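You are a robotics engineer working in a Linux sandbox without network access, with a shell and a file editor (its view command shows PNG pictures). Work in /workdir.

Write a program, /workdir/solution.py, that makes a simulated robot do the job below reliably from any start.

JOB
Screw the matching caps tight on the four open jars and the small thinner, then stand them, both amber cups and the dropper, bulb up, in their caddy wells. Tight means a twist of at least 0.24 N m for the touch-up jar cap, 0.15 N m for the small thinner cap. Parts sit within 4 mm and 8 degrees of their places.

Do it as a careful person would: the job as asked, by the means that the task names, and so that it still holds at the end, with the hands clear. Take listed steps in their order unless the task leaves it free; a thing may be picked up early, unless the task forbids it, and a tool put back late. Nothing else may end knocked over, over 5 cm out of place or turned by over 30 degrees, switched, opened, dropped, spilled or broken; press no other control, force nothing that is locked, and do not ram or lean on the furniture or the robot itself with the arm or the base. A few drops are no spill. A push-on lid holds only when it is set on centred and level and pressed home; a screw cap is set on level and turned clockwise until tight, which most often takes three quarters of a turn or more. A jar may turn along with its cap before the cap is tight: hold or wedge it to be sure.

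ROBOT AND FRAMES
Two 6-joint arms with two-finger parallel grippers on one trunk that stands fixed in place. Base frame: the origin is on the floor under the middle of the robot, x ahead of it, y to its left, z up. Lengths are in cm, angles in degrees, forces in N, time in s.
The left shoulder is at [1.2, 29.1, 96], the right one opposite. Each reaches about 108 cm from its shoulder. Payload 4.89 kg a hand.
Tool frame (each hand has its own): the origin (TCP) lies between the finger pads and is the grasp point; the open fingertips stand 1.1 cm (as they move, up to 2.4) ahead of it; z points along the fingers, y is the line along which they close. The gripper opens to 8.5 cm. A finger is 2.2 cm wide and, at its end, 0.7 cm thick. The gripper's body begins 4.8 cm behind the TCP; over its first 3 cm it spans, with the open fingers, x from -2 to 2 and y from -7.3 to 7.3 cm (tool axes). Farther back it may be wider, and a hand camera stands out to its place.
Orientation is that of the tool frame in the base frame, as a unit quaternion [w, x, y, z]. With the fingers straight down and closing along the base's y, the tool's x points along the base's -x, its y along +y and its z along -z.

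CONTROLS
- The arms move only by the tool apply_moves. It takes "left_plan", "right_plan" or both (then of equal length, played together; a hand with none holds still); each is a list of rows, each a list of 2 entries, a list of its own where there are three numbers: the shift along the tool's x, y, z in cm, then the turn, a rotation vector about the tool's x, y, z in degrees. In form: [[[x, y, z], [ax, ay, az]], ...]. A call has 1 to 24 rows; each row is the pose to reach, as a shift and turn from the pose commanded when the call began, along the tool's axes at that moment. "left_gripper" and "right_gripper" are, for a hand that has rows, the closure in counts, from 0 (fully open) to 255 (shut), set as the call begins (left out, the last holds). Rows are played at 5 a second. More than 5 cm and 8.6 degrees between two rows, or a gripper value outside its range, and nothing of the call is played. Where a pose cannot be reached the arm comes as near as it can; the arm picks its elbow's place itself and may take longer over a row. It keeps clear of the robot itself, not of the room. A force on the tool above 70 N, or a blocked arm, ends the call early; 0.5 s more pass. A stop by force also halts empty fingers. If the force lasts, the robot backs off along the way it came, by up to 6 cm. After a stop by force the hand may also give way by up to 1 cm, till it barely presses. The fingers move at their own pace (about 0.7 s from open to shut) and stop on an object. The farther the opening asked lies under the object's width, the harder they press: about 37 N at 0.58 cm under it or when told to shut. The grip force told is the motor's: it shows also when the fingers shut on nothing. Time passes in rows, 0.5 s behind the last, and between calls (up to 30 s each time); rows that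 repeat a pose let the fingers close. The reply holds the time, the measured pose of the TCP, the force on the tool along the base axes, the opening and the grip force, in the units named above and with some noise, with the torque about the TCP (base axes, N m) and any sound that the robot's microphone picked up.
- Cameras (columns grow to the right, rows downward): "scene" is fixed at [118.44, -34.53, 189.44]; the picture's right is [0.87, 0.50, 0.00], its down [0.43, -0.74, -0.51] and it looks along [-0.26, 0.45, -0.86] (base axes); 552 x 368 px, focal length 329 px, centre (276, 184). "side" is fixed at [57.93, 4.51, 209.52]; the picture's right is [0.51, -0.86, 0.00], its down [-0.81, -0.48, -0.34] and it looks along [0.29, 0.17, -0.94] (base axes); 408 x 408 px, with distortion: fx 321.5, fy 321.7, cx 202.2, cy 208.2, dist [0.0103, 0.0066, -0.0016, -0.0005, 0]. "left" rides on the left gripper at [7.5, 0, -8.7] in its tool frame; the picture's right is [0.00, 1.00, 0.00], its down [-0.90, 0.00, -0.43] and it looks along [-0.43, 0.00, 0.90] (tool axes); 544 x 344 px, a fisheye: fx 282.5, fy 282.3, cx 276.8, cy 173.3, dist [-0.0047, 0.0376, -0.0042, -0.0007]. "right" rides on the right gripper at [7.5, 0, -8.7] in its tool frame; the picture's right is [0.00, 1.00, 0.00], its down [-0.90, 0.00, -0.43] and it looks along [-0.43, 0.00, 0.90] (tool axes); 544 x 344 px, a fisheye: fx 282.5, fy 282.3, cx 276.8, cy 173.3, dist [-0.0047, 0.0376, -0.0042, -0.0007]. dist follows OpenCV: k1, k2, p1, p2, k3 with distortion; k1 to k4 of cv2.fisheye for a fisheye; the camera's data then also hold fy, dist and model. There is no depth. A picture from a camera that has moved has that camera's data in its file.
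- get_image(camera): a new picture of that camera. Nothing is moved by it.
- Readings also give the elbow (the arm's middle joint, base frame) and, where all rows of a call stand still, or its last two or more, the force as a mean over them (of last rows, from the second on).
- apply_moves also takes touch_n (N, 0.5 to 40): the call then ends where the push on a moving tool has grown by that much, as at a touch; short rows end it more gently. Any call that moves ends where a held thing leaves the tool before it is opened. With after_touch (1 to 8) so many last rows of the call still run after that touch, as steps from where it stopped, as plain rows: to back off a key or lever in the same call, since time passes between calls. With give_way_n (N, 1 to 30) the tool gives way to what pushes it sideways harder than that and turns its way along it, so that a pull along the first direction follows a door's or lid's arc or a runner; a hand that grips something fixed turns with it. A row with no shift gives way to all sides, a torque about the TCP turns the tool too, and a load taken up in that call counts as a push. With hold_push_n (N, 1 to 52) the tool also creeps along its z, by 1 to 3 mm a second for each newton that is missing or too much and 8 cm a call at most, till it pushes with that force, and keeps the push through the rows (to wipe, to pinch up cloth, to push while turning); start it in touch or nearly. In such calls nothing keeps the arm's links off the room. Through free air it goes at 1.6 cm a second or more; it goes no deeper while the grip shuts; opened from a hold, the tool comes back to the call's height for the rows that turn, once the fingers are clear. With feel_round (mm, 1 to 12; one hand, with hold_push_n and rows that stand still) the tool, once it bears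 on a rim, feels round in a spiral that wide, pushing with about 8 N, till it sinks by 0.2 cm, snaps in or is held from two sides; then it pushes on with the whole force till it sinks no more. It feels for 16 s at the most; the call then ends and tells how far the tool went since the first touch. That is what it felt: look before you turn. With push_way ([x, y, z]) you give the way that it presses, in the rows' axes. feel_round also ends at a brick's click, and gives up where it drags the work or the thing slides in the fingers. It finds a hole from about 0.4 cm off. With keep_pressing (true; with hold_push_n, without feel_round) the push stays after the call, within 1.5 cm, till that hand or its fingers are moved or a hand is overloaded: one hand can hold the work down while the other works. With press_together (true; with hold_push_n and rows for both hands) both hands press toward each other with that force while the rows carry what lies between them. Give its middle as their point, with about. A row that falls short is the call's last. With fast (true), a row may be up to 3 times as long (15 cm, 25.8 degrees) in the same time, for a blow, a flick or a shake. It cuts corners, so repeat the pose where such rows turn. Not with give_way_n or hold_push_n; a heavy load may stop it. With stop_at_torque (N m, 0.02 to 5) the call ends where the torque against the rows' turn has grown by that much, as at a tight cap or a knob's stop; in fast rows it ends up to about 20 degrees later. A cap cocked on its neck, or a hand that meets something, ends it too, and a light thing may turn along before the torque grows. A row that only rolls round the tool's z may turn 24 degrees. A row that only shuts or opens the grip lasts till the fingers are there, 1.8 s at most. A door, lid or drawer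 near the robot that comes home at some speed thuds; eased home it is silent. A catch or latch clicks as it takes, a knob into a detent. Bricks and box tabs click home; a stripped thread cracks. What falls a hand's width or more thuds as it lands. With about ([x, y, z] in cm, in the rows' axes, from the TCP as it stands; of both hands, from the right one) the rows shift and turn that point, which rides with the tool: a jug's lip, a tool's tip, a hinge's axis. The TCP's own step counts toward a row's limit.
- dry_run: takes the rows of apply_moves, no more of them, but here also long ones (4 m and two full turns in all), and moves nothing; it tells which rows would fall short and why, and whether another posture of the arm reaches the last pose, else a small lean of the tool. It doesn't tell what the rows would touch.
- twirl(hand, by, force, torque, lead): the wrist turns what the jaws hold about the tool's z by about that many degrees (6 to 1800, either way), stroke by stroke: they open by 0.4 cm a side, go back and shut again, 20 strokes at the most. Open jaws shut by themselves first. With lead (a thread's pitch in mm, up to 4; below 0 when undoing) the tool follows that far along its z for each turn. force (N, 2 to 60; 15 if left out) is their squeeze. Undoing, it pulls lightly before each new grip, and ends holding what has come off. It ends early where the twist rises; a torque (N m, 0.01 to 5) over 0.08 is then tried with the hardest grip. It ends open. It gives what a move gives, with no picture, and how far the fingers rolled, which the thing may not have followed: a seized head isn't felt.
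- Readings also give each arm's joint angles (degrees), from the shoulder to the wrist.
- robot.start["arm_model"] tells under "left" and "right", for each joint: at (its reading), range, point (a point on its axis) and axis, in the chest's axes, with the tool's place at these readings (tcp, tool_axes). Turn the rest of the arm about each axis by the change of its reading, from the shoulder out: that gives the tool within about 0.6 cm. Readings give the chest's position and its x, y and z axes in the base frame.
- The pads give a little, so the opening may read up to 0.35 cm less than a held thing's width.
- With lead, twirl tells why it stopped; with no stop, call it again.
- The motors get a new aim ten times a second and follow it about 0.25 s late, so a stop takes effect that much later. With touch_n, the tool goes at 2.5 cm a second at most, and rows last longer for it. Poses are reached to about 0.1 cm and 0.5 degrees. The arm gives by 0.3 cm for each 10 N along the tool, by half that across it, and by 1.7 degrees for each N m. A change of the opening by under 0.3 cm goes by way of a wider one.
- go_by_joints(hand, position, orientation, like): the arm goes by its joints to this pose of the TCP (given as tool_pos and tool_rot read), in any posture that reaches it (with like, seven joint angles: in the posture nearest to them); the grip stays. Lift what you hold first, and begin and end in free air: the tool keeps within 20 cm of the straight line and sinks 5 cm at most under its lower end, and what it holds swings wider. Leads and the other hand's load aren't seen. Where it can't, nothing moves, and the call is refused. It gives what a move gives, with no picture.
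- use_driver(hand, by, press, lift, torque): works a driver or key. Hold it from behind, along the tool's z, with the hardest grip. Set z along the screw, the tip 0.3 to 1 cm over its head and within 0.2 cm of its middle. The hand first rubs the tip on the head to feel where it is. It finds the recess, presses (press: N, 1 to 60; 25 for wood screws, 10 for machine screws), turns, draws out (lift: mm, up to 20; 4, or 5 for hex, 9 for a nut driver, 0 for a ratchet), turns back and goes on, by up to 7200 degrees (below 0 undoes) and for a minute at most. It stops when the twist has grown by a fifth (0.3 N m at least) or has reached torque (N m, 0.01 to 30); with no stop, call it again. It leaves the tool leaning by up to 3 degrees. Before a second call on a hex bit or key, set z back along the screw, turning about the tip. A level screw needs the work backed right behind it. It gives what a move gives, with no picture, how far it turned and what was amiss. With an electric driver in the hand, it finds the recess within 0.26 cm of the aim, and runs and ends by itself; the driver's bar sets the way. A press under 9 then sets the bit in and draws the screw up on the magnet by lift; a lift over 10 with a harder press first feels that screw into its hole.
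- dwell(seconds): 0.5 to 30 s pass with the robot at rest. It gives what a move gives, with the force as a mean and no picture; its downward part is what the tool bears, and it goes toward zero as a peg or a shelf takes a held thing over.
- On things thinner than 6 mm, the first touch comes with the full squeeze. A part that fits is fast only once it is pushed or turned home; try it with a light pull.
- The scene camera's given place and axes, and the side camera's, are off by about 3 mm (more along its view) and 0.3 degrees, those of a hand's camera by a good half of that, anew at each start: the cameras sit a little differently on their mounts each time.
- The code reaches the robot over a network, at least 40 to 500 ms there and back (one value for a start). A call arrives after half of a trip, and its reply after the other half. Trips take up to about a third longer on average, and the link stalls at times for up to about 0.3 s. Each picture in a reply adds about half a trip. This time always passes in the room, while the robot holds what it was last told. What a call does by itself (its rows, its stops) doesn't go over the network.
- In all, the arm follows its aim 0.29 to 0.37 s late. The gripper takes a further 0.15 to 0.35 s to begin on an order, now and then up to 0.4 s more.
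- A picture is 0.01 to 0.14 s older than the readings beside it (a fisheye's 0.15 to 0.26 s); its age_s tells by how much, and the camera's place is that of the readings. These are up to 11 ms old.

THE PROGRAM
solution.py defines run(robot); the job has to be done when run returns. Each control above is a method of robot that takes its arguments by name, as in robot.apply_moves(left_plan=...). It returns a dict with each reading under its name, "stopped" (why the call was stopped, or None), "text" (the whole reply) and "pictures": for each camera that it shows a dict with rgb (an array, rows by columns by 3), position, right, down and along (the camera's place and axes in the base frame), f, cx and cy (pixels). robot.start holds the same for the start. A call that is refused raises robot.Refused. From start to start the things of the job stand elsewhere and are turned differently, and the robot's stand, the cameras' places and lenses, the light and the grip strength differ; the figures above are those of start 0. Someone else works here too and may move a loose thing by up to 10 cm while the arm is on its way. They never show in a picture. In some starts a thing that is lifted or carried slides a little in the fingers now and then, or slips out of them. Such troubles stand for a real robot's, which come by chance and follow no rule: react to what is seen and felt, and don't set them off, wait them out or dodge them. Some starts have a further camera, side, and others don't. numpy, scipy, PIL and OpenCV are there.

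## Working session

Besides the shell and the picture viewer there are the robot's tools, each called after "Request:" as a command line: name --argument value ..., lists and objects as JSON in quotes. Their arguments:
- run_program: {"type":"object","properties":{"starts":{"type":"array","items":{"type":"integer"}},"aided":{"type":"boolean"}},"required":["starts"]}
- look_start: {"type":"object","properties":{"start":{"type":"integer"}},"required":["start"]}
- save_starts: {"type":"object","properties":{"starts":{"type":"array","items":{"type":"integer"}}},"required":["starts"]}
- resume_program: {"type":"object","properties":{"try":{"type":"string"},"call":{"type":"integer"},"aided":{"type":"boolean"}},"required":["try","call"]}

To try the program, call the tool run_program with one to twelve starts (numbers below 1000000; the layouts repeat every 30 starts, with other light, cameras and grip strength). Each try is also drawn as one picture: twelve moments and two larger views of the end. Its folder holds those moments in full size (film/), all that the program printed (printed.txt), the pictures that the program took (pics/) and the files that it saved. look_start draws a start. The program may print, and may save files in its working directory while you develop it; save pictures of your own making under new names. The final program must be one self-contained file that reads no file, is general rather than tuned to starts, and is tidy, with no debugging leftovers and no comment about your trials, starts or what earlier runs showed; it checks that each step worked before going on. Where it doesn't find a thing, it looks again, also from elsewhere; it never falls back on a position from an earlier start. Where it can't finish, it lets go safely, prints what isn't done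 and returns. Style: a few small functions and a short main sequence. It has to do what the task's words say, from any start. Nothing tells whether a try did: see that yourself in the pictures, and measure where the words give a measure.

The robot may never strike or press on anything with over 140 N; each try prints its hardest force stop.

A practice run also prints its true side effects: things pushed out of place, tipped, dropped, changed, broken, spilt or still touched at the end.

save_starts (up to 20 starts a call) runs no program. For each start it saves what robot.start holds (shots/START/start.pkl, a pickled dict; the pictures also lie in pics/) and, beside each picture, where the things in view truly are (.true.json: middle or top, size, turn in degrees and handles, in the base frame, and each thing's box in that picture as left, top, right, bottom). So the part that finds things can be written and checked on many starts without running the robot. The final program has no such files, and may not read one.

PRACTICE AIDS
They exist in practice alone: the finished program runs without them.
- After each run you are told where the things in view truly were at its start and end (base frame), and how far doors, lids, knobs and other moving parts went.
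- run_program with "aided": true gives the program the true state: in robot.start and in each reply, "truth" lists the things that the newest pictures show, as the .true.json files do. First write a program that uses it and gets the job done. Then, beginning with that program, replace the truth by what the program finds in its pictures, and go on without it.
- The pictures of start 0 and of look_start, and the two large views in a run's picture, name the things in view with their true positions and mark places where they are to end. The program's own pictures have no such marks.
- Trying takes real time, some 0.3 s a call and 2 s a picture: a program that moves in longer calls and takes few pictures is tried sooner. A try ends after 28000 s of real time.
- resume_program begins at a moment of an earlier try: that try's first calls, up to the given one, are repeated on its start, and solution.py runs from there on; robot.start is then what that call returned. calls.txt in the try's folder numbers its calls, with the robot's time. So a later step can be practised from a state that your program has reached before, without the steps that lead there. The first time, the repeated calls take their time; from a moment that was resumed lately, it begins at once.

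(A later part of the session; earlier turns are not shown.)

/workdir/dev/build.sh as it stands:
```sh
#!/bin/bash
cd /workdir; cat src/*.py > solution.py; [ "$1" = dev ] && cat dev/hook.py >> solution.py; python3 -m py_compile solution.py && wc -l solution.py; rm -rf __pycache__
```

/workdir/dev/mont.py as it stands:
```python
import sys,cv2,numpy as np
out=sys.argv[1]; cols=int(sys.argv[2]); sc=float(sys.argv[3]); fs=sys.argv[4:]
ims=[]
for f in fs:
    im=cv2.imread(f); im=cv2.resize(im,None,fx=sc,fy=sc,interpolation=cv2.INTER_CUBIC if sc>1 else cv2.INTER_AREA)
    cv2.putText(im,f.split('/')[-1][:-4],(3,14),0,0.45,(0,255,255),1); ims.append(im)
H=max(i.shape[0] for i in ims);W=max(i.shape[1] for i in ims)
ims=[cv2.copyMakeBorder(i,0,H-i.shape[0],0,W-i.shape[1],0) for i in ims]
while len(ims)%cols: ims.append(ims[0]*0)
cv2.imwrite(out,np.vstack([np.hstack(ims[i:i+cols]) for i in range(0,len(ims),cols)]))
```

Request:
resume_program --try "024_start205" --call 529 --aided true

```text
start 205: the program ran to its end; ended at 1143 s after 3 calls; force stops 0; side effects: none; picture: runs/026_start205/film.png
truly, at the start (base frame, cm): paint caddy middle [78.2, 6.8, 75.2], turned -94.0 degrees; touch-up jar middle [79.6, 36.9, 76.4], turned 177.0 degrees; touch-up jar middle [67.4, 40.1, 76.4], turned -158.0 degrees; touch-up jar middle [70.9, 24.9, 76.4], turned -47.0 degrees; touch-up jar middle [93.3, 31.8, 76.4], turned 13.0 degrees; small thinner bottle middle [78.5, 29.9, 78.8], turned 82.0 degrees; amber measuring cup middle [84.7, -9.9, 75.9], turned -80.0 degrees; amber measuring cup middle [79.5, -16.8, 75.9], turned -1.0 degrees; paint dropper middle [68.5, 8.2, 74.5], turned -5.0 degrees; touch-up jar cap middle [82.3, -23.4, 74.8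], turned 6.0 degrees; touch-up jar cap middle [76.5, -10.0, 74.8], turned 56.0 degrees; touch-up jar cap middle [66.5, -17.3, 74.8], turned 147.0 degrees; touch-up jar cap middle [72.7, -21.7, 74.8], turned 107.0 degrees; small thinner cap middle [85.5, 23.0, 74.8], turned -105.0 degrees; left model wing middle [93.2, -12.0, 74.7], turned -90.0 degrees; kitchen scale tare button middle [101.8, -16.1, 75.9], slid to -0.0 (shut 0.0, open 0.2)
truly, at the end (base frame, cm): paint caddy middle [78.2, 6.8, 75.2], turned -94.0 degrees; touch-up jar middle [76.4, 14.2, 77.0], turned -159.0 degrees; touch-up jar middle [76.0, 9.4, 77.0], turned -87.0 degrees; touch-up jar middle [75.6, 4.6, 77.0], turned 44.0 degrees; touch-up jar middle [75.4, -0.1, 77.0], turned 148.0 degrees; small thinner bottle middle [79.8, 22.9, 76.0], turned 179.0 degrees; amber measuring cup middle [80.9, 2.4, 76.5], turned -72.0 degrees; amber measuring cup middle [81.1, 7.7, 76.5], turned 55.0 degrees; paint dropper middle [80.5, -1.8, 79.9], turned 41.0 degrees; touch-up jar cap middle [76.4, 14.2, 78.9], turned -82.0 degrees; touch-up jar cap middle [76.0, 9.4, 79.0], turned -132.0 degrees; touch-up jar cap middle [75.6, 4.6, 78.9], turned -36.0 degrees; touch-up jar cap middle [75.4, -0.1, 79.0], turned -9.0 degrees; small thinner cap middle [79.8, 18.6, 76.0], turned -6.0 degrees; paint stirrer middle [91.4, 45.4, 74.2], turned -92.0 degrees; art brush middle [94.0, 17.0, 74.5], turned -82.0 degrees
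truly, parts that move: kitchen scale tare button slides from 0 (shut) to 2 (open) mm: -0 at the start, -0 to -0 on the way, -0 at the end
['clock: 1140.0', 'left_tool_pos: [78.49, 29.92, 91.23]', 'left_tool_rot: [-0.002, -0.011, 1.0, -0.001]', 'left_contact_force: [-0.6, 0.5, -0.3]', 'left_moment: [0.0, 0.03, -0.03]', 'left_gripper_width: 3.04', 'left_grasp_force: 0.4']
[('small thinner bottle', [78.5, 30.0, 83.8], 0), ('small thinner cap', [78.5, 30.0, 88.1], 0)]
['taken']
[('small thinner bottle', [78.7, 23.0, 76.4], 86), ('small thinner cap', [78.6, 18.7, 76.7], 86)]
['clock: 1142.6', 'left_tool_pos: [78.48, 29.91, 91.28]', 'left_tool_rot: [-0.002, -0.011, 1.0, -0.001]', 'left_contact_force: [0.0, 0.4, 0.7]', 'left_mean force: [-0.12, 0.32, 0.14]', 'left_moment: [0.0, -0.02, 0.0]', 'left_gripper_width: 0.01', 'left_grasp_force: 18.6']
[('small thinner bottle', [79.8, 22.9, 76.0], 91), ('small thinner cap', [79.8, 18.6, 76.0], 91)]
['taken']
[('small thinner bottle', [79.8, 22.9, 76.0], 91), ('small thinner cap', [79.8, 18.6, 76.0], 91)]
```

```bash
cd /workdir && dev/build.sh && cmp solution.py dev/solution_024.py && echo same_as_024
```

```text
1391 solution.py
same_as_024
```

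Request:
run_program --starts '[210,211,212,213,214,215,216,217,218,219]' --aided false

```text
start 210: the program ran to its end; ended at 1109 s after 585 calls; force stops 0; side effects: none; picture: runs/027_start210/film.png
truly, at the start (base frame, cm): paint caddy middle [89.8, 9.4, 75.2], turned -106.0 degrees; touch-up jar middle [94.7, 25.2, 76.4], turned -163.0 degrees; touch-up jar middle [88.0, 25.8, 76.4], turned 25.0 degrees; touch-up jar middle [85.3, -15.2, 76.4], turned -3.0 degrees; touch-up jar middle [76.0, 12.2, 76.4], turned -122.0 degrees; small thinner bottle middle [80.2, 26.6, 78.8], turned -35.0 degrees; amber measuring cup middle [86.9, -31.1, 75.9], turned 4.0 degrees; amber measuring cup middle [94.2, -20.0, 75.9], turned 39.0 degrees; paint dropper middle [78.5, -1.8, 74.5], turned -5.0 degrees; touch-up jar cap middle [78.6, -13.5, 74.8], turned -173.0 degrees; touch-up jar cap middle [79.8, -31.0, 74.8], turned -87.0 degrees; touch-up jar cap middle [80.4, -23.3, 74.8], turned -118.0 degrees; touch-up jar cap middle [93.5, -29.3, 74.8], turned 145.0 degrees; small thinner cap middle [92.9, -8.4, 74.8], turned -13.0 degrees
truly, at the end (base frame, cm): paint caddy middle [89.9, 9.3, 75.2], turned -106.0 degrees; touch-up jar middle [89.7, 16.9, 77.0], turned 43.0 degrees; touch-up jar middle [88.3, 12.3, 77.0], turned 54.0 degrees; touch-up jar middle [87.0, 7.6, 77.0], turned 86.0 degrees; touch-up jar middle [85.6, 3.2, 77.0], turned 14.0 degrees; small thinner bottle middle [94.6, 15.3, 79.4], turned 103.0 degrees; amber measuring cup middle [92.9, 9.9, 76.5], turned 40.0 degrees; amber measuring cup middle [91.3, 4.5, 76.5], turned 53.0 degrees; paint dropper middle [90.3, 0.4, 79.9], turned 49.0 degrees; touch-up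 jar cap middle [89.7, 16.9, 78.9], turned 103.0 degrees; touch-up jar cap middle [88.3, 12.3, 79.0], turned 70.0 degrees; touch-up jar cap middle [87.0, 7.6, 78.9], turned 46.0 degrees; touch-up jar cap middle [85.6, 3.2, 79.0], turned 34.0 degrees; small thinner cap middle [94.6, 15.3, 83.7], turned -160.0 degrees
truly, parts that move: airbrush trigger slides from 0 (shut) to 4 (open) mm: -0 at the start, -0 to -0 on the way, -0 at the end; kitchen scale tare button slides from 0 (shut) to 2 (open) mm: -0 at the start, -0 to -0 on the way, -0 at the end

start 211: the program ran to its end; ended at 979 s after 519 calls; force stops 0; side effects: none; picture: runs/027_start211/film.png
truly, at the start (base frame, cm): paint caddy middle [74.9, 0.3, 75.2], turned -136.0 degrees; touch-up jar middle [101.6, 17.0, 76.4], turned -161.0 degrees; touch-up jar middle [83.3, 17.1, 76.4], turned 120.0 degrees; touch-up jar middle [96.6, 11.0, 76.4], turned 165.0 degrees; touch-up jar middle [88.9, 21.0, 76.4], turned 125.0 degrees; small thinner bottle middle [91.4, 6.2, 78.8], turned -53.0 degrees; amber measuring cup middle [67.6, -15.3, 75.9], turned -96.0 degrees; amber measuring cup middle [62.6, -22.1, 75.9], turned -135.0 degrees; paint dropper middle [68.4, 6.9, 74.5], turned -50.0 degrees; touch-up jar cap middle [77.3, -12.0, 74.8], turned 73.0 degrees; touch-up jar cap middle [53.7, -19.0, 74.8], turned -42.0 degrees; touch-up jar cap middle [59.1, -4.8, 74.8], turned -125.0 degrees; touch-up jar cap middle [64.1, -9.1, 74.8], turned 80.0 degrees; small thinner cap middle [59.1, -13.1, 74.8], turned 26.0 degrees; left model wing middle [71.6, -24.9, 74.7], turned -135.0 degrees; kitchen scale tare button middle [74.8, -33.8, 75.9], slid to -0.0 (shut 0.0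, open 0.2)
truly, at the end (base frame, cm): paint caddy middle [74.9, 0.3, 75.2], turned -136.0 degrees; touch-up jar middle [78.5, 7.0, 77.0], turned 27.0 degrees; touch-up jar middle [75.0, 3.8, 77.0], turned -59.0 degrees; touch-up jar middle [71.5, 0.4, 77.0], turned -147.0 degrees; touch-up jar middle [68.1, -3.1, 77.0], turned -126.0 degrees; small thinner bottle middle [81.9, 3.2, 79.4], turned 85.0 degrees; amber measuring cup middle [77.8, -1.0, 76.5], turned -53.0 degrees; amber measuring cup middle [73.8, -4.7, 76.5], turned -121.0 degrees; paint dropper middle [70.9, -7.6, 79.9], turned -6.0 degrees; touch-up jar cap middle [78.5, 7.0, 78.9], turned -23.0 degrees; touch-up jar cap middle [75.0, 3.8, 79.0], turned -149.0 degrees; touch-up jar cap middle [71.5, 0.4, 78.9], turned 17.0 degrees; touch-up jar cap middle [68.1, -3.1, 79.0], turned 10.0 degrees; small thinner cap middle [81.9, 3.2, 83.7], turned -130.0 degrees; kitchen scale tare button middle [74.8, -33.8, 75.9], slid to -0.0 (shut 0.0, open 0.2); left model wing middle [71.6, -24.9, 74.7], turned -135.0 degrees
truly, parts that move: kitchen scale tare button slides from 0 (shut) to 2 (open) mm: -0 at the start, -0 to -0 on the way, -0 at the end

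start 212: the program ran to its end; ended at 821 s after 468 calls; force stops 0; side effects: none; picture: runs/027_start212/film.png
truly, at the start (base frame, cm): paint caddy middle [83.2, 19.9, 75.2], turned -98.0 degrees; touch-up jar middle [68.0, 34.1, 76.4], turned 73.0 degrees; touch-up jar middle [77.1, 51.9, 76.4], turned -69.0 degrees; touch-up jar middle [78.9, 37.2, 76.4], turned -87.0 degrees; touch-up jar middle [69.2, 43.3, 76.4], turned 64.0 degrees; small thinner bottle middle [87.5, 37.9, 78.8], turned 54.0 degrees; amber measuring cup middle [79.6, 0.9, 75.9], turned -78.0 degrees; amber measuring cup middle [83.8, -6.3, 75.9], turned -81.0 degrees; paint dropper middle [68.5, 18.2, 74.5], turned -5.0 degrees; touch-up jar cap middle [76.3, -8.8, 74.8], turned -85.0 degrees; touch-up jar cap middle [71.2, 0.0, 74.8], turned -93.0 degrees; touch-up jar cap middle [67.1, 27.1, 74.8], turned -164.0 degrees; touch-up jar cap middle [70.6, -10.0, 74.8], turned 59.0 degrees; small thinner cap middle [72.0, 5.6, 74.8], turned -102.0 degrees; art brush middle [94.0, 27.0, 74.5], turned -82.0 degrees; paint stirrer middle [91.4, 55.4, 74.2], turned -92.0 degrees
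truly, at the end (base frame, cm): paint caddy middle [83.1, 19.9, 75.2], turned -98.0 degrees; touch-up jar middle [81.9, 27.3, 77.0], turned -83.0 degrees; touch-up jar middle [81.1, 22.5, 77.0], turned -11.0 degrees; touch-up jar middle [80.3, 17.8, 77.0], turned -11.0 degrees; touch-up jar middle [79.6, 13.2, 77.0], turned -179.0 degrees; small thinner bottle middle [86.8, 26.4, 79.4], turned -170.0 degrees; amber measuring cup middle [85.3, 15.3, 76.5], turned -67.0 degrees; amber measuring cup middle [86.0, 20.8, 76.5], turned -123.0 degrees; paint dropper middle [84.7, 11.2, 79.9], turned 10.0 degrees; touch-up jar cap middle [81.9, 27.3, 78.9], turned -134.0 degrees; touch-up jar cap middle [81.1, 22.5, 79.0], turned 84.0 degrees; touch-up jar cap middle [80.3, 17.8, 78.9], turned 30.0 degrees; touch-up jar cap middle [79.6, 13.2, 79.0], turned -72.0 degrees; small thinner cap middle [86.8, 26.4, 83.7], turned 175.0 degrees
truly, parts that move: kitchen scale tare button slides from 0 (shut) to 2 (open) mm: -0 at the start, -0 to -0 on the way, -0 at the end

start 213: the program ran to its end; ended at 1243 s after 602 calls; force stops 0; side effects: none; picture: runs/027_start213/film.png
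truly, at the start (base frame, cm): paint caddy middle [89.0, 15.7, 75.2], turned -101.0 degrees; touch-up jar middle [80.5, 46.4, 76.4], turned -107.0 degrees; touch-up jar middle [83.2, 31.9, 76.4], turned -26.0 degrees; touch-up jar middle [83.2, 39.8, 76.4], turned 39.0 degrees; touch-up jar middle [96.8, 44.6, 76.4], turned 47.0 degrees; small thinner bottle middle [90.2, 36.0, 78.8], turned 141.0 degrees; amber measuring cup middle [81.5, 0.1, 75.9], turned 116.0 degrees; amber measuring cup middle [91.3, -8.6, 75.9], turned -81.0 degrees; paint dropper middle [78.5, 13.2, 74.5], turned -5.0 degrees; touch-up jar cap middle [80.5, -8.4, 74.8], turned -2.0 degrees; touch-up jar cap middle [79.8, -16.6, 74.8], turned -117.0 degrees; touch-up jar cap middle [91.6, 0.9, 74.8], turned -162.0 degrees; touch-up jar cap middle [93.1, -18.4, 74.8], turned 172.0 degrees; small thinner cap middle [87.0, -17.2, 74.8], turned 72.0 degrees
truly, at the end (base frame, cm): paint caddy middle [89.0, 15.7, 75.2], turned -101.0 degrees; touch-up jar middle [88.2, 23.2, 77.0], turned 86.0 degrees; touch-up jar middle [87.2, 18.5, 77.0], turned 17.0 degrees; touch-up jar middle [86.1, 13.8, 77.0], turned 113.0 degrees; touch-up jar middle [85.3, 9.1, 77.0], turned -178.0 degrees; small thinner bottle middle [93.1, 22.0, 79.4], turned -84.0 degrees; amber measuring cup middle [91.9, 16.3, 76.5], turned 98.0 degrees; amber measuring cup middle [91.1, 11.1, 76.5], turned -115.0 degrees; paint dropper middle [90.1, 6.9, 79.9], turned 45.0 degrees; touch-up jar cap middle [88.2, 23.2, 78.9], turned -24.0 degrees; touch-up jar cap middle [87.2, 18.5, 79.0], turned 65.0 degrees; touch-up jar cap middle [86.1, 13.8, 78.9], turned -109.0 degrees; touch-up jar cap middle [85.3, 9.1, 79.0],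 turned -74.0 degrees; small thinner cap middle [93.1, 22.0, 83.7], turned -67.0 degrees
truly, parts that move: kitchen scale tare button slides from 0 (shut) to 2 (open) mm: -0 at the start, -0 to -0 on the way, -0 at the end
Setback: the fingers did not close on the blue cap.

start 214: the program ran to its end; ended at 1134 s after 628 calls; force stops 0; side effects: none; picture: runs/027_start214/film.png
truly, at the start (base frame, cm): paint caddy middle [90.3, 4.8, 75.2], turned -94.0 degrees; touch-up jar middle [84.6, 31.9, 76.4], turned -103.0 degrees; touch-up jar middle [92.8, 19.6, 76.4], turned 96.0 degrees; touch-up jar middle [78.5, 16.1, 76.4], turned 49.0 degrees; touch-up jar middle [78.0, 25.5, 76.4], turned -63.0 degrees; small thinner bottle middle [86.2, 22.3, 78.8], turned -131.0 degrees; amber measuring cup middle [94.7, -16.1, 75.9], turned -79.0 degrees; amber measuring cup middle [90.1, -25.4, 75.9], turned 14.0 degrees; paint dropper middle [78.5, 3.2, 74.5], turned -5.0 degrees; touch-up jar cap middle [85.5, -16.9, 74.8], turned -175.0 degrees; touch-up jar cap middle [79.2, -10.3, 74.8], turned -77.0 degrees; touch-up jar cap middle [78.4, -16.4, 74.8], turned -160.0 degrees; touch-up jar cap middle [89.2, -9.3, 74.8], turned 89.0 degrees; small thinner cap middle [79.2, -26.0, 74.8], turned -86.0 degrees
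truly, at the end (base frame, cm): paint caddy middle [90.3, 4.8, 75.2], turned -94.0 degrees; touch-up jar middle [88.6, 12.2, 77.0], turned 4.0 degrees; touch-up jar middle [88.2, 7.5, 77.0], turned -117.0 degrees; touch-up jar middle [87.9, 2.7, 77.0], turned -33.0 degrees; touch-up jar middle [87.5, -2.3, 77.0], turned 78.0 degrees; small thinner bottle middle [93.7, 11.6, 79.4], turned 7.0 degrees; amber measuring cup middle [92.9, 0.3, 76.5], turned -68.0 degrees; amber measuring cup middle [93.2, 5.9, 76.5], turned 63.0 degrees; paint dropper middle [92.6, -3.8, 79.9], turned 38.0 degrees; touch-up jar cap middle [88.6, 12.2, 78.9], turned 13.0 degrees; touch-up jar cap middle [88.2, 7.5, 79.0], turned -168.0 degrees; touch-up jar cap middle [87.9, 2.7, 78.9], turned 174.0 degrees; touch-up jar cap middle [87.5, -2.3, 79.0], turned -84.0 degrees; small thinner cap middle [93.7, 11.6, 83.7], turned -163.0 degrees
truly, parts that move: kitchen scale tare button slides from 0 (shut) to 2 (open) mm: -0 at the start, -0 to -0 on the way, -0 at the end
Setback: the fingers did not close on the silver cap.

start 215: the program ran to its end; ended at 1192 s after 606 calls; force stops 0; side effects: none; picture: runs/027_start215/film.png
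truly, at the start (base frame, cm): paint caddy middle [78.0, -1.5, 75.2], turned -90.0 degrees; touch-up jar middle [71.6, 15.0, 76.4], turned 169.0 degrees; touch-up jar middle [80.3, 14.1, 76.4], turned -98.0 degrees; touch-up jar middle [73.4, 32.6, 76.4], turned 9.0 degrees; touch-up jar middle [87.1, 26.5, 76.4], turned -78.0 degrees; small thinner bottle middle [71.9, 23.6, 78.8], turned -177.0 degrees; amber measuring cup middle [79.6, -19.3, 75.9], turned -33.0 degrees; amber measuring cup middle [83.6, -32.1, 75.9], turned 65.0 degrees; paint dropper middle [68.5, -1.8, 74.5], turned -5.0 degrees; touch-up jar cap middle [87.6, 1.6, 74.8], turned -66.0 degrees; touch-up jar cap middle [72.4, -16.0, 74.8], turned -99.0 degrees; touch-up jar cap middle [72.9, -22.9, 74.8], turned -71.0 degrees; touch-up jar cap middle [70.2, -28.7, 74.8], turned -178.0 degrees; small thinner cap middle [76.7, -29.7, 74.8], turned -88.0 degrees; paint stirrer middle [91.4, 35.4, 74.2], turned -92.0 degrees
truly, at the end (base frame, cm): paint caddy middle [78.0, -1.5, 75.2], turned -90.0 degrees; touch-up jar middle [75.6, 5.6, 77.0], turned -78.0 degrees; touch-up jar middle [75.6, 0.8, 77.0], turned 4.0 degrees; touch-up jar middle [75.7, -4.0, 77.0], turned 115.0 degrees; touch-up jar middle [87.1, 26.5, 76.4], turned -78.0 degrees; small thinner bottle middle [80.9, 5.3, 79.4], turned -46.0 degrees; amber measuring cup middle [80.8, -0.2, 76.5], turned 20.0 degrees; amber measuring cup middle [80.8, -5.6, 76.5], turned 85.0 degrees; paint dropper middle [80.8, -10.0, 79.9], turned 36.0 degrees; touch-up jar cap middle [75.6, 5.6, 78.9], turned 120.0 degrees; touch-up jar cap middle [75.6, 0.8, 79.0], turned 129.0 degrees; touch-up jar cap middle [75.7, -4.0, 78.9], turned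 122.0 degrees; touch-up jar cap middle [69.4, -18.9, 75.6], turned 169.0 degrees; small thinner cap middle [80.9, 5.3, 83.7], turned 94.0 degrees
truly, parts that move: kitchen scale tare button slides from 0 (shut) to 2 (open) mm: -0 at the start, -0 to -0 on the way, -0 at the end
Setback: the blue cap slipped out of the fingers.
Setback: the blue cap is not to be seen.
Setback: the blue cap is not to be seen.
Setback: the blue cap is not to be seen.
Setback: the blue cap is not to be seen.
Not done: the blue jar is not closed tight.
Not done: the blue jar does not stand upright in its well.

start 216: the program ran to its end; ended at 1016 s after 528 calls; force stops 0; side effects: none; picture: runs/027_start216/film.png
truly, at the start (base frame, cm): paint caddy middle [83.8, 13.0, 75.2], turned -90.0 degrees; touch-up jar middle [92.6, 28.6, 76.4], turned 149.0 degrees; touch-up jar middle [73.2, 43.7, 76.4], turned -112.0 degrees; touch-up jar middle [85.8, -1.3, 76.4], turned -124.0 degrees; touch-up jar middle [73.2, 26.9, 76.4], turned 149.0 degrees; small thinner bottle middle [80.9, 40.4, 78.8], turned 0.0 degrees; amber measuring cup middle [81.2, -16.0, 75.9], turned -100.0 degrees; amber measuring cup middle [89.6, -17.9, 75.9], turned 91.0 degrees; paint dropper middle [73.5, 13.2, 74.5], turned -5.0 degrees; touch-up jar cap middle [96.5, 6.6, 74.8], turned 116.0 degrees; touch-up jar cap middle [77.3, -2.2, 74.8], turned 48.0 degrees; touch-up jar cap middle [73.1, -12.1, 74.8], turned -117.0 degrees; touch-up jar cap middle [85.8, -8.6, 74.8], turned 43.0 degrees; small thinner cap middle [93.2, 14.9, 74.8], turned 97.0 degrees
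truly, at the end (base frame, cm): paint caddy middle [83.8, 13.0, 75.2], turned -90.0 degrees; touch-up jar middle [81.5, 20.2, 77.0], turned -127.0 degrees; touch-up jar middle [81.4, 15.5, 77.0], turned -23.0 degrees; touch-up jar middle [81.5, 10.6, 77.0], turned 108.0 degrees; touch-up jar middle [81.3, 5.8, 77.0], turned -68.0 degrees; small thinner bottle middle [86.7, 20.1, 79.4], turned 128.0 degrees; amber measuring cup middle [86.8, 8.7, 76.5], turned -85.0 degrees; amber measuring cup middle [86.8, 14.3, 76.5], turned 64.0 degrees; paint dropper middle [86.7, 4.5, 79.9], turned 44.0 degrees; touch-up jar cap middle [81.5, 20.2, 78.9], turned -50.0 degrees; touch-up jar cap middle [81.4, 15.5, 79.0], turned -73.0 degrees; touch-up jar cap middle [81.5, 10.6, 78.9], turned -161.0 degrees; touch-up jar cap middle [81.3, 5.8, 79.0], turned -6.0 degrees; small thinner cap middle [86.7, 20.1, 83.7], turned 70.0 degrees
truly, parts that move: kitchen scale tare button slides from 0 (shut) to 2 (open) mm: -0 at the start, -0 to -0 on the way, -0 at the end

start 217: the program ran to its end; ended at 1026 s after 525 calls; force stops 0; side effects: none; picture: runs/027_start217/film.png
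truly, at the start (base frame, cm): paint caddy middle [88.7, 1.3, 75.2], turned -90.0 degrees; touch-up jar middle [88.9, 15.7, 76.4], turned 53.0 degrees; touch-up jar middle [81.0, 16.8, 76.4], turned -162.0 degrees; touch-up jar middle [90.9, 22.0, 76.4], turned -13.0 degrees; touch-up jar middle [90.6, 35.2, 76.4], turned 26.0 degrees; small thinner bottle middle [83.2, 39.9, 78.8], turned 80.0 degrees; amber measuring cup middle [92.8, -13.0, 75.9], turned -90.0 degrees; amber measuring cup middle [92.9, -24.9, 75.9], turned -113.0 degrees; paint dropper middle [78.5, 3.2, 74.5], turned -5.0 degrees; touch-up jar cap middle [85.8, -15.2, 74.8], turned 150.0 degrees; touch-up jar cap middle [76.6, -13.4, 74.8], turned -90.0 degrees; touch-up jar cap middle [98.1, -0.2, 74.8], turned 175.0 degrees; touch-up jar cap middle [77.5, -24.3, 74.8], turned -70.0 degrees; small thinner cap middle [85.3, -25.6, 74.8], turned 100.0 degrees
truly, at the end (base frame, cm): paint caddy middle [88.7, 1.3, 75.2], turned -90.0 degrees; touch-up jar middle [86.3, 8.6, 77.0], turned 138.0 degrees; touch-up jar middle [86.3, 3.7, 77.0], turned -59.0 degrees; touch-up jar middle [86.4, -1.0, 77.0], turned -164.0 degrees; touch-up jar middle [86.3, -5.9, 77.0], turned 68.0 degrees; small thinner bottle middle [91.6, 8.2, 79.4], turned -159.0 degrees; amber measuring cup middle [91.6, -3.0, 76.5], turned -129.0 degrees; amber measuring cup middle [91.5, 2.4, 76.5], turned -171.0 degrees; paint dropper middle [91.5, -7.1, 79.9], turned 36.0 degrees; touch-up jar cap middle [86.3, 8.6, 78.9], turned -37.0 degrees; touch-up jar cap middle [86.3, 3.7, 79.0], turned 113.0 degrees; touch-up jar cap middle [86.4, -1.0, 78.9], turned 23.0 degrees; touch-up jar cap middle [86.3, -5.9, 79.0],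 turned 93.0 degrees; small thinner cap middle [91.6, 8.2, 83.7], turned -19.0 degrees
truly, parts that move: kitchen scale tare button slides from 0 (shut) to 2 (open) mm: -0 at the start, -0 to -0 on the way, -0 at the end

start 218: the program ran to its end; ended at 1191 s after 521 calls; force stops 0; side effects: none; picture: runs/027_start218/film.png
truly, at the start (base frame, cm): paint caddy middle [84.4, 2.8, 75.2], turned -85.0 degrees; touch-up jar middle [77.5, 24.4, 76.4], turned -67.0 degrees; touch-up jar middle [86.7, 29.4, 76.4], turned 63.0 degrees; touch-up jar middle [72.4, 13.9, 76.4], turned -129.0 degrees; touch-up jar middle [74.2, 36.3, 76.4], turned 144.0 degrees; small thinner bottle middle [90.5, 19.5, 78.8], turned -4.0 degrees; amber measuring cup middle [70.5, -17.9, 75.9], turned 179.0 degrees; amber measuring cup middle [87.2, -26.5, 75.9], turned 101.0 degrees; paint dropper middle [73.5, 3.2, 74.5], turned -5.0 degrees; touch-up jar cap middle [78.6, -28.4, 74.8], turned 18.0 degrees; touch-up jar cap middle [72.4, -24.4, 74.8], turned 16.0 degrees; touch-up jar cap middle [73.0, -10.4, 74.8], turned 42.0 degrees; touch-up jar cap middle [79.4, -20.7, 74.8], turned -42.0 degrees; small thinner cap middle [84.4, -14.4, 74.8], turned -14.0 degrees
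truly, at the end (base frame, cm): paint caddy middle [84.4, 2.8, 75.2], turned -85.0 degrees; touch-up jar middle [81.4, 9.8, 77.0], turned 28.0 degrees; touch-up jar middle [81.8, 5.0, 77.0], turned 172.0 degrees; touch-up jar middle [82.2, 0.2, 77.0], turned -16.0 degrees; touch-up jar middle [82.7, -4.6, 77.0], turned -74.0 degrees; small thinner bottle middle [86.6, 10.0, 79.4], turned 134.0 degrees; amber measuring cup middle [87.1, 4.2, 76.5], turned 167.0 degrees; amber measuring cup middle [87.6, -1.0, 76.5], turned 29.0 degrees; paint dropper middle [87.9, -5.0, 79.9], turned 38.0 degrees; touch-up jar cap middle [81.4, 9.8, 78.9], turned -80.0 degrees; touch-up jar cap middle [81.8, 5.0, 79.0], turned -93.0 degrees; touch-up jar cap middle [82.2, 0.2, 78.9], turned -68.0 degrees; touch-up jar cap middle [82.7, -4.6, 79.0], turned -149.0 degrees; small thinner cap middle [86.6, 10.0, 83.7], turned -85.0 degrees
truly, parts that move: kitchen scale tare button slides from 0 (shut) to 2 (open) mm: -0 at the start, -0 to -0 on the way, -0 at the end

start 219: the program ran to its end; ended at 1745 s after 802 calls; force stops 0; side effects: none; picture: runs/027_start219/film.png
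truly, at the start (base frame, cm): paint caddy middle [78.9, 9.3, 75.2], turned -101.0 degrees; touch-up jar middle [67.0, 34.9, 76.4], turned 110.0 degrees; touch-up jar middle [74.0, 37.8, 76.4], turned -125.0 degrees; touch-up jar middle [67.1, 19.4, 76.4], turned -144.0 degrees; touch-up jar middle [77.2, 26.6, 76.4], turned -158.0 degrees; small thinner bottle middle [86.8, 32.3, 78.8], turned 1.0 degrees; amber measuring cup middle [84.1, -8.0, 75.9], turned 66.0 degrees; amber measuring cup middle [82.5, -15.5, 75.9], turned -108.0 degrees; paint dropper middle [68.5, 8.2, 74.5], turned -5.0 degrees; touch-up jar cap middle [73.2, -12.1, 74.8], turned -99.0 degrees; touch-up jar cap middle [76.4, -5.2, 74.8], turned 6.0 degrees; touch-up jar cap middle [82.2, -22.6, 74.8], turned 109.0 degrees; touch-up jar cap middle [75.3, -20.3, 74.8], turned -46.0 degrees; small thinner cap middle [66.8, -17.0, 74.8], turned -165.0 degrees; art brush middle [94.0, 17.0, 74.5], turned -82.0 degrees
truly, at the end (base frame, cm): paint caddy middle [78.9, 9.3, 75.2], turned -101.0 degrees; touch-up jar middle [78.0, 17.0, 77.0], turned -114.0 degrees; touch-up jar middle [78.6, 16.8, 82.2], turned -1.0 degrees; touch-up jar middle [76.3, 7.5, 77.0], turned 86.0 degrees; touch-up jar middle [75.2, 2.8, 77.0], turned -33.0 degrees; small thinner bottle middle [83.1, 15.7, 79.4], turned 139.0 degrees; amber measuring cup middle [80.9, 4.8, 76.5], turned 60.0 degrees; amber measuring cup middle [81.8, 10.0, 76.5], turned -167.0 degrees; paint dropper middle [80.0, 0.5, 79.9], turned 3.0 degrees; touch-up jar cap middle [78.0, 17.0, 78.9], turned 125.0 degrees; touch-up jar cap middle [78.6, 16.8, 84.2], turned -80.0 degrees; touch-up jar cap middle [76.3, 7.5, 78.9], turned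 146.0 degrees; touch-up jar cap middle [75.2, 2.8, 79.0], turned -129.0 degrees; small thinner cap middle [83.1, 15.7, 83.7], turned 57.0 degrees
truly, parts that move: kitchen scale tare button slides from 0 (shut) to 2 (open) mm: -0 at the start, -0 to -0 on the way, -0 at the end
Setback: the fingers did not close on the blue cap.
Setback: the silver jar slipped out of the fingers.
Setback: the black jar does not show in its well.
Setback: the fingers met something on their way down to the black jar.
Setback: the silver jar is not to be seen.
Setback: no hand gets at the silver jar.
Setback: the silver jar is not to be seen.
Setback: the black jar is not to be seen.
Setback: a move was refused: row 1 steps farther than a row can; nothing moved.
Setback: the black jar is not to be seen.
Setback: no hand gets at the silver jar.
Not done: the silver jar does not stand upright in its well.
Not done: the black jar does not stand upright in its well.
```

```bash
cd /workdir && cmp solution.py dev/solution_024.py && echo same; for s in 215 219; do echo; echo == $s; awk '{printf "%s:%s%s ", $1,int($2),($4=="get_image"?"P":"")} END{print ""}' runs/027_start$s/calls.txt | tr ' ' '\n' | grep P | tr '\n' ' '; echo; ls runs/027_start$s/pics/*.png | sed 's/.*pics.//; s/.png//; s/_left/L/; s/_right/R/' | tr '\n' ' '; done
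```

```text
same

== 215
1:0P 2:0P 5:5P 7:7P 9:9P 11:11P 13:13P 15:16P 17:19P 20:24P 22:27P 24:29P 26:31P 28:33P 30:36P 32:38P 35:67P 43:84P 80:160P 88:178P 124:255P 140:289P 148:307P 185:386P 201:423P 209:439P 243:511P 254:532P 256:534P 258:536P 260:539P 262:541P 264:543P 266:546P 269:551P 271:554P 273:556P 275:558P 277:560P 279:563P 281:565P 284:591P 286:594P 288:596P 290:598P 292:600P 294:603P 296:605P 299:611P 301:613P 303:615P 305:618P 307:620P 309:622P 311:625P 314:650P 316:652P 318:654P 320:657P 322:659P 324:661P 326:664P 329:670P 331:672P 333:674P 335:676P 337:678P 339:681P 341:684P 344:708P 346:710P 348:712P 350:715P 352:717P 354:719P 356:722P 359:727P 361:730P 363:732P 365:734P 367:736P 369:739P 371:741P 374:766P 376:769P 378:771P 380:773P 382:775P 384:778P 386:780P 389:786P 391:788P 393:790P 395:793P 397:795P 399:797P 401:800P 403:822P 411:838P 424:861P 426:863P 435:880P 448:903P 450:905P 465:937P 473:955P 486:979P 489:986P 497:1000P 509:1022P 511:1025P 519:1040P 531:1061P 533:1064P 541:1078P 553:1100P 555:1103P 563:1117P 575:1138P 577:1141P 579:1143P 581:1145P 583:1148P 585:1150P 587:1152P 589:1155P 592:1161P 594:1163P 596:1165P 598:1168P 600:1170P 602:1172P 604:1175P 
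000L 000R 000_scene 000_side 001_side 002_scene 005L 008L 010L 012L 015L 017L 020L 024R 026R 028R 031R 033R 035R 038R 042L 053L 100L 109L 152R 170L 179L 220L 238R 247R 283R 295L 297L 299L 301L 303L 305L 308L 311R 313R 315R 317R 319R 321R 323R 327L 329L 331L 333L 335L 337L 339L 342R 344R 346R 348R 350R 353R 355R 358L 360L 362L 365L 367L 369L 371L 374R 376R 378R 380R 382R 384R 386R 390L 392L 394L 396L 398L 400L 402L 405R 407R 409R 411R 413R 415R 417R 421L 423L 425L 427L 429L 431L 433L 436R 438R 440R 442R 444R 446R 448R 451R 459R 472R 474R 484R 497R 499R 515R 523R 537R 540L 548L 561L 563L 571L 583L 585L 594L 606L 608L 616L 629L 631L 633L 635L 637L 639L 641L 643L 646R 648R 650R 652R 654R 656R 658R 
== 219
1:0P 2:0P 5:6P 7:8P 9:10P 11:13P 13:15P 15:18P 17:20P 20:26P 22:28P 24:31P 26:33P 28:35P 30:38P 32:41P 35:70P 44:89P 83:172P 91:191P 126:267P 137:289P 139:291P 141:294P 143:296P 145:298P 147:301P 149:303P 152:309P 154:312P 156:314P 158:316P 160:318P 162:321P 164:324P 167:347P 176:366P 213:447P 229:483P 237:500P 271:575P 279:593P 319:682P 327:696P 340:721P 343:728P 352:744P 365:769P 367:772P 375:789P 388:814P 390:817P 398:832P 410:854P 413:861P 421:876P 433:900P 436:906P 444:920P 446:922P 448:925P 450:927P 452:929P 454:932P 456:934P 459:940P 461:943P 463:945P 465:947P 467:949P 469:952P 471:955P 474:991P 482:1006P 494:1029P 496:1031P 498:1033P 500:1036P 502:1038P 504:1040P 506:1043P 508:1045P 511:1051P 513:1054P 515:1056P 517:1058P 519:1061P 521:1063P 523:1066P 525:1100P 534:1120P 536:1123P 538:1125P 540:1127P 542:1130P 544:1132P 546:1135P 549:1141P 551:1143P 553:1145P 555:1148P 557:1150P 559:1153P 561:1156P 564:1193P 566:1195P 568:1197P 570:1201P 572:1203P 574:1205P 576:1208P 579:1214P 581:1216P 583:1219P 585:1221P 587:1223P 589:1226P 591:1229P 594:1265P 596:1267P 598:1269P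 600:1272P 602:1274P 604:1277P 606:1279P 609:1285P 611:1288P 613:1290P 615:1292P 617:1294P 619:1297P 621:1300P 624:1337P 626:1339P 628:1341P 630:1344P 632:1346P 634:1348P 636:1351P 639:1357P 641:1359P 643:1362P 645:1364P 647:1367P 649:1369P 651:1372P 654:1408P 656:1410P 658:1413P 660:1415P 662:1418P 664:1421P 666:1423P 669:1430P 671:1432P 673:1434P 675:1436P 677:1439P 679:1441P 681:1444P 683:1478P 690:1493P 692:1495P 694:1497P 696:1500P 698:1502P 700:1505P 702:1508P 705:1513P 707:1516P 709:1518P 711:1520P 713:1523P 715:1526P 717:1528P 720:1564P 722:1566P 724:1569P 726:1571P 728:1573P 730:1576P 732:1578P 735:1584P 737:1587P 739:1589P 741:1591P 743:1593P 745:1596P 747:1599P 750:1635P 758:1649P 770:1671P 772:1674P 774:1676P 776:1678P 778:1681P 780:1683P 782:1685P 784:1688P 787:1694P 789:1697P 791:1699P 793:1701P 795:1704P 797:1706P 799:1709P 
000L 000R 000_scene 000_side 001_side 002_scene 006L 008L 010L 013L 015L 017L 020L 024R 026R 029R 031R 033R 036R 038R 042L 054L 104R 114R 155R 167L 169L 171L 173L 176L 178L 180L 183R 185R 188R 190R 192R 194R 196R 200L 210L 250R 268L 276L 313L 321L 364R 372R 386R 389L 399L 412L 414L 423L 436L 438L 447L 459L 462R 471R 483R 486L 495L 497L 499L 501L 503L 505L 507L 510R 512R 514R 516R 518R 520R 522R 526L 534L 546L 548L 550L 552L 554L 556L 559L 561L 564R 566R 568R 570R 572R 574R 576R 579R 588L 590L 592L 594L 596L 598L 600L 603R 605R 607R 609R 611R 613R 615R 619L 621L 623L 625L 627L 629L 631L 634R 636R 638R 640R 642R 644R 646R 650L 652L 654L 656L 658L 660L 662L 665R 667R 669R 671R 673R 675R 677R 681L 683L 685L 687L 689L 691L 693L 696R 698R 700R 702R 704R 706R 708R 712L 714L 716L 718L 720L 722L 724L 727R 729R 731R 733R 735R 737R 739R 741R 750L 752L 754L 756L 758L 760L 762L 765R 767R 769R 771R 773R 775R 777R 781L 783L 785L 787L 789L 791L 793L 796R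 798R 800R 802R 804R 806R 808R 811L 820L 832L 834L 836L 838L 840L 842L 844L 846L 849R 851R 853R 855R 857R 859R 861R 
```

View /workdir/runs/027_start219/film.png

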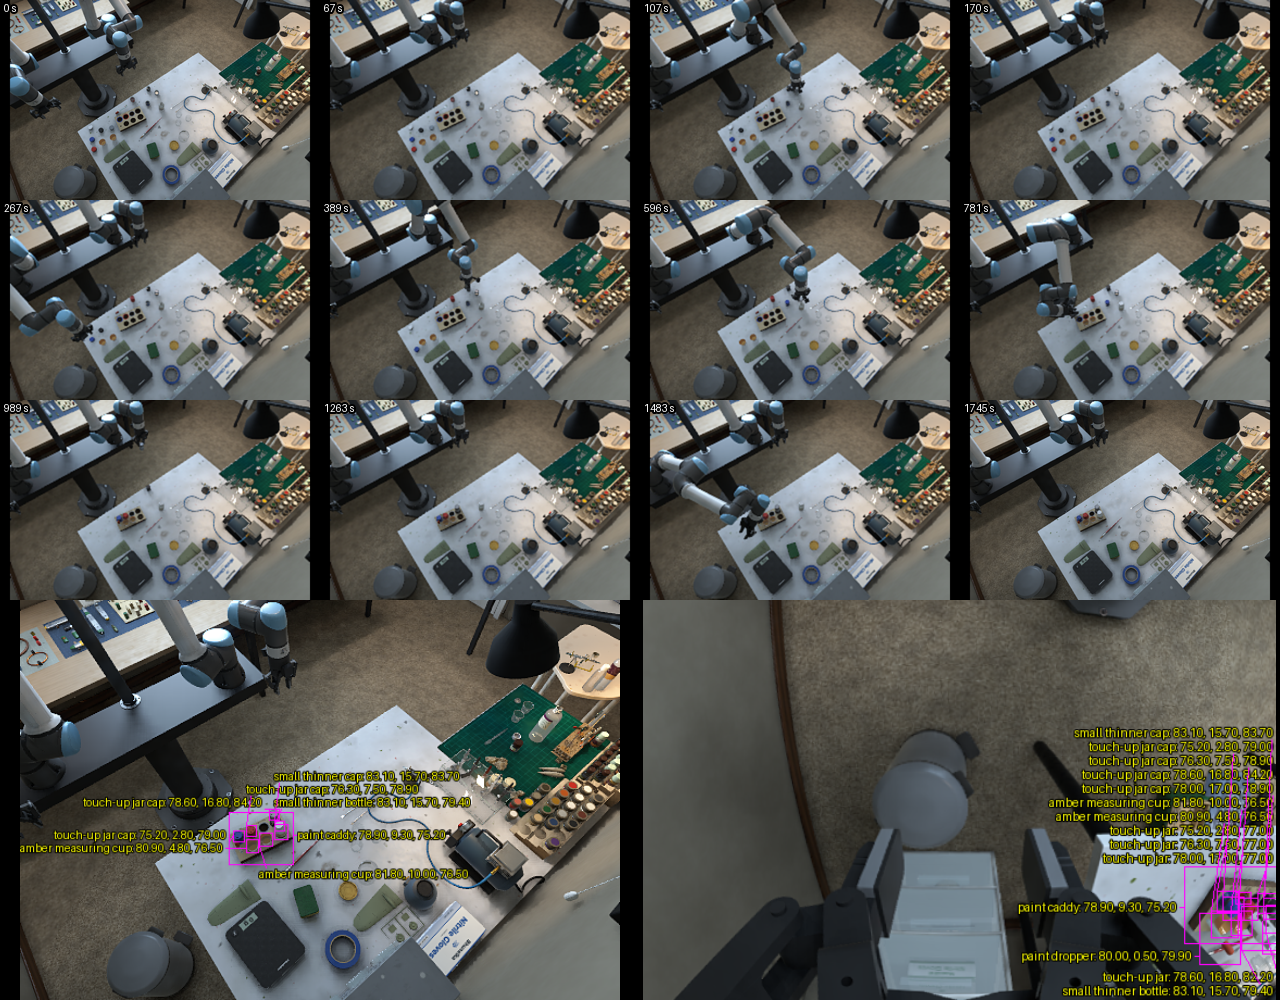

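```bash
cd /workdir/runs/027_start219/pics && python3 ../../../dev/mont.py /tmp/a.png 3 0.8 483_right.png 486_left.png 501_left.png 503_left.png 518_right.png 526_left.png 534_left.png 546_left.png 556_left.png 570_right.png 572_right.png 579_right.png; cd ../../027_start215/pics;  python3 ../../../dev/mont.py /tmp/b.png 3 0.8 283_right.png 311_right.png 313_right.png 315_right.png 317_right.png 342_right.png
```

```text
(no output)
```

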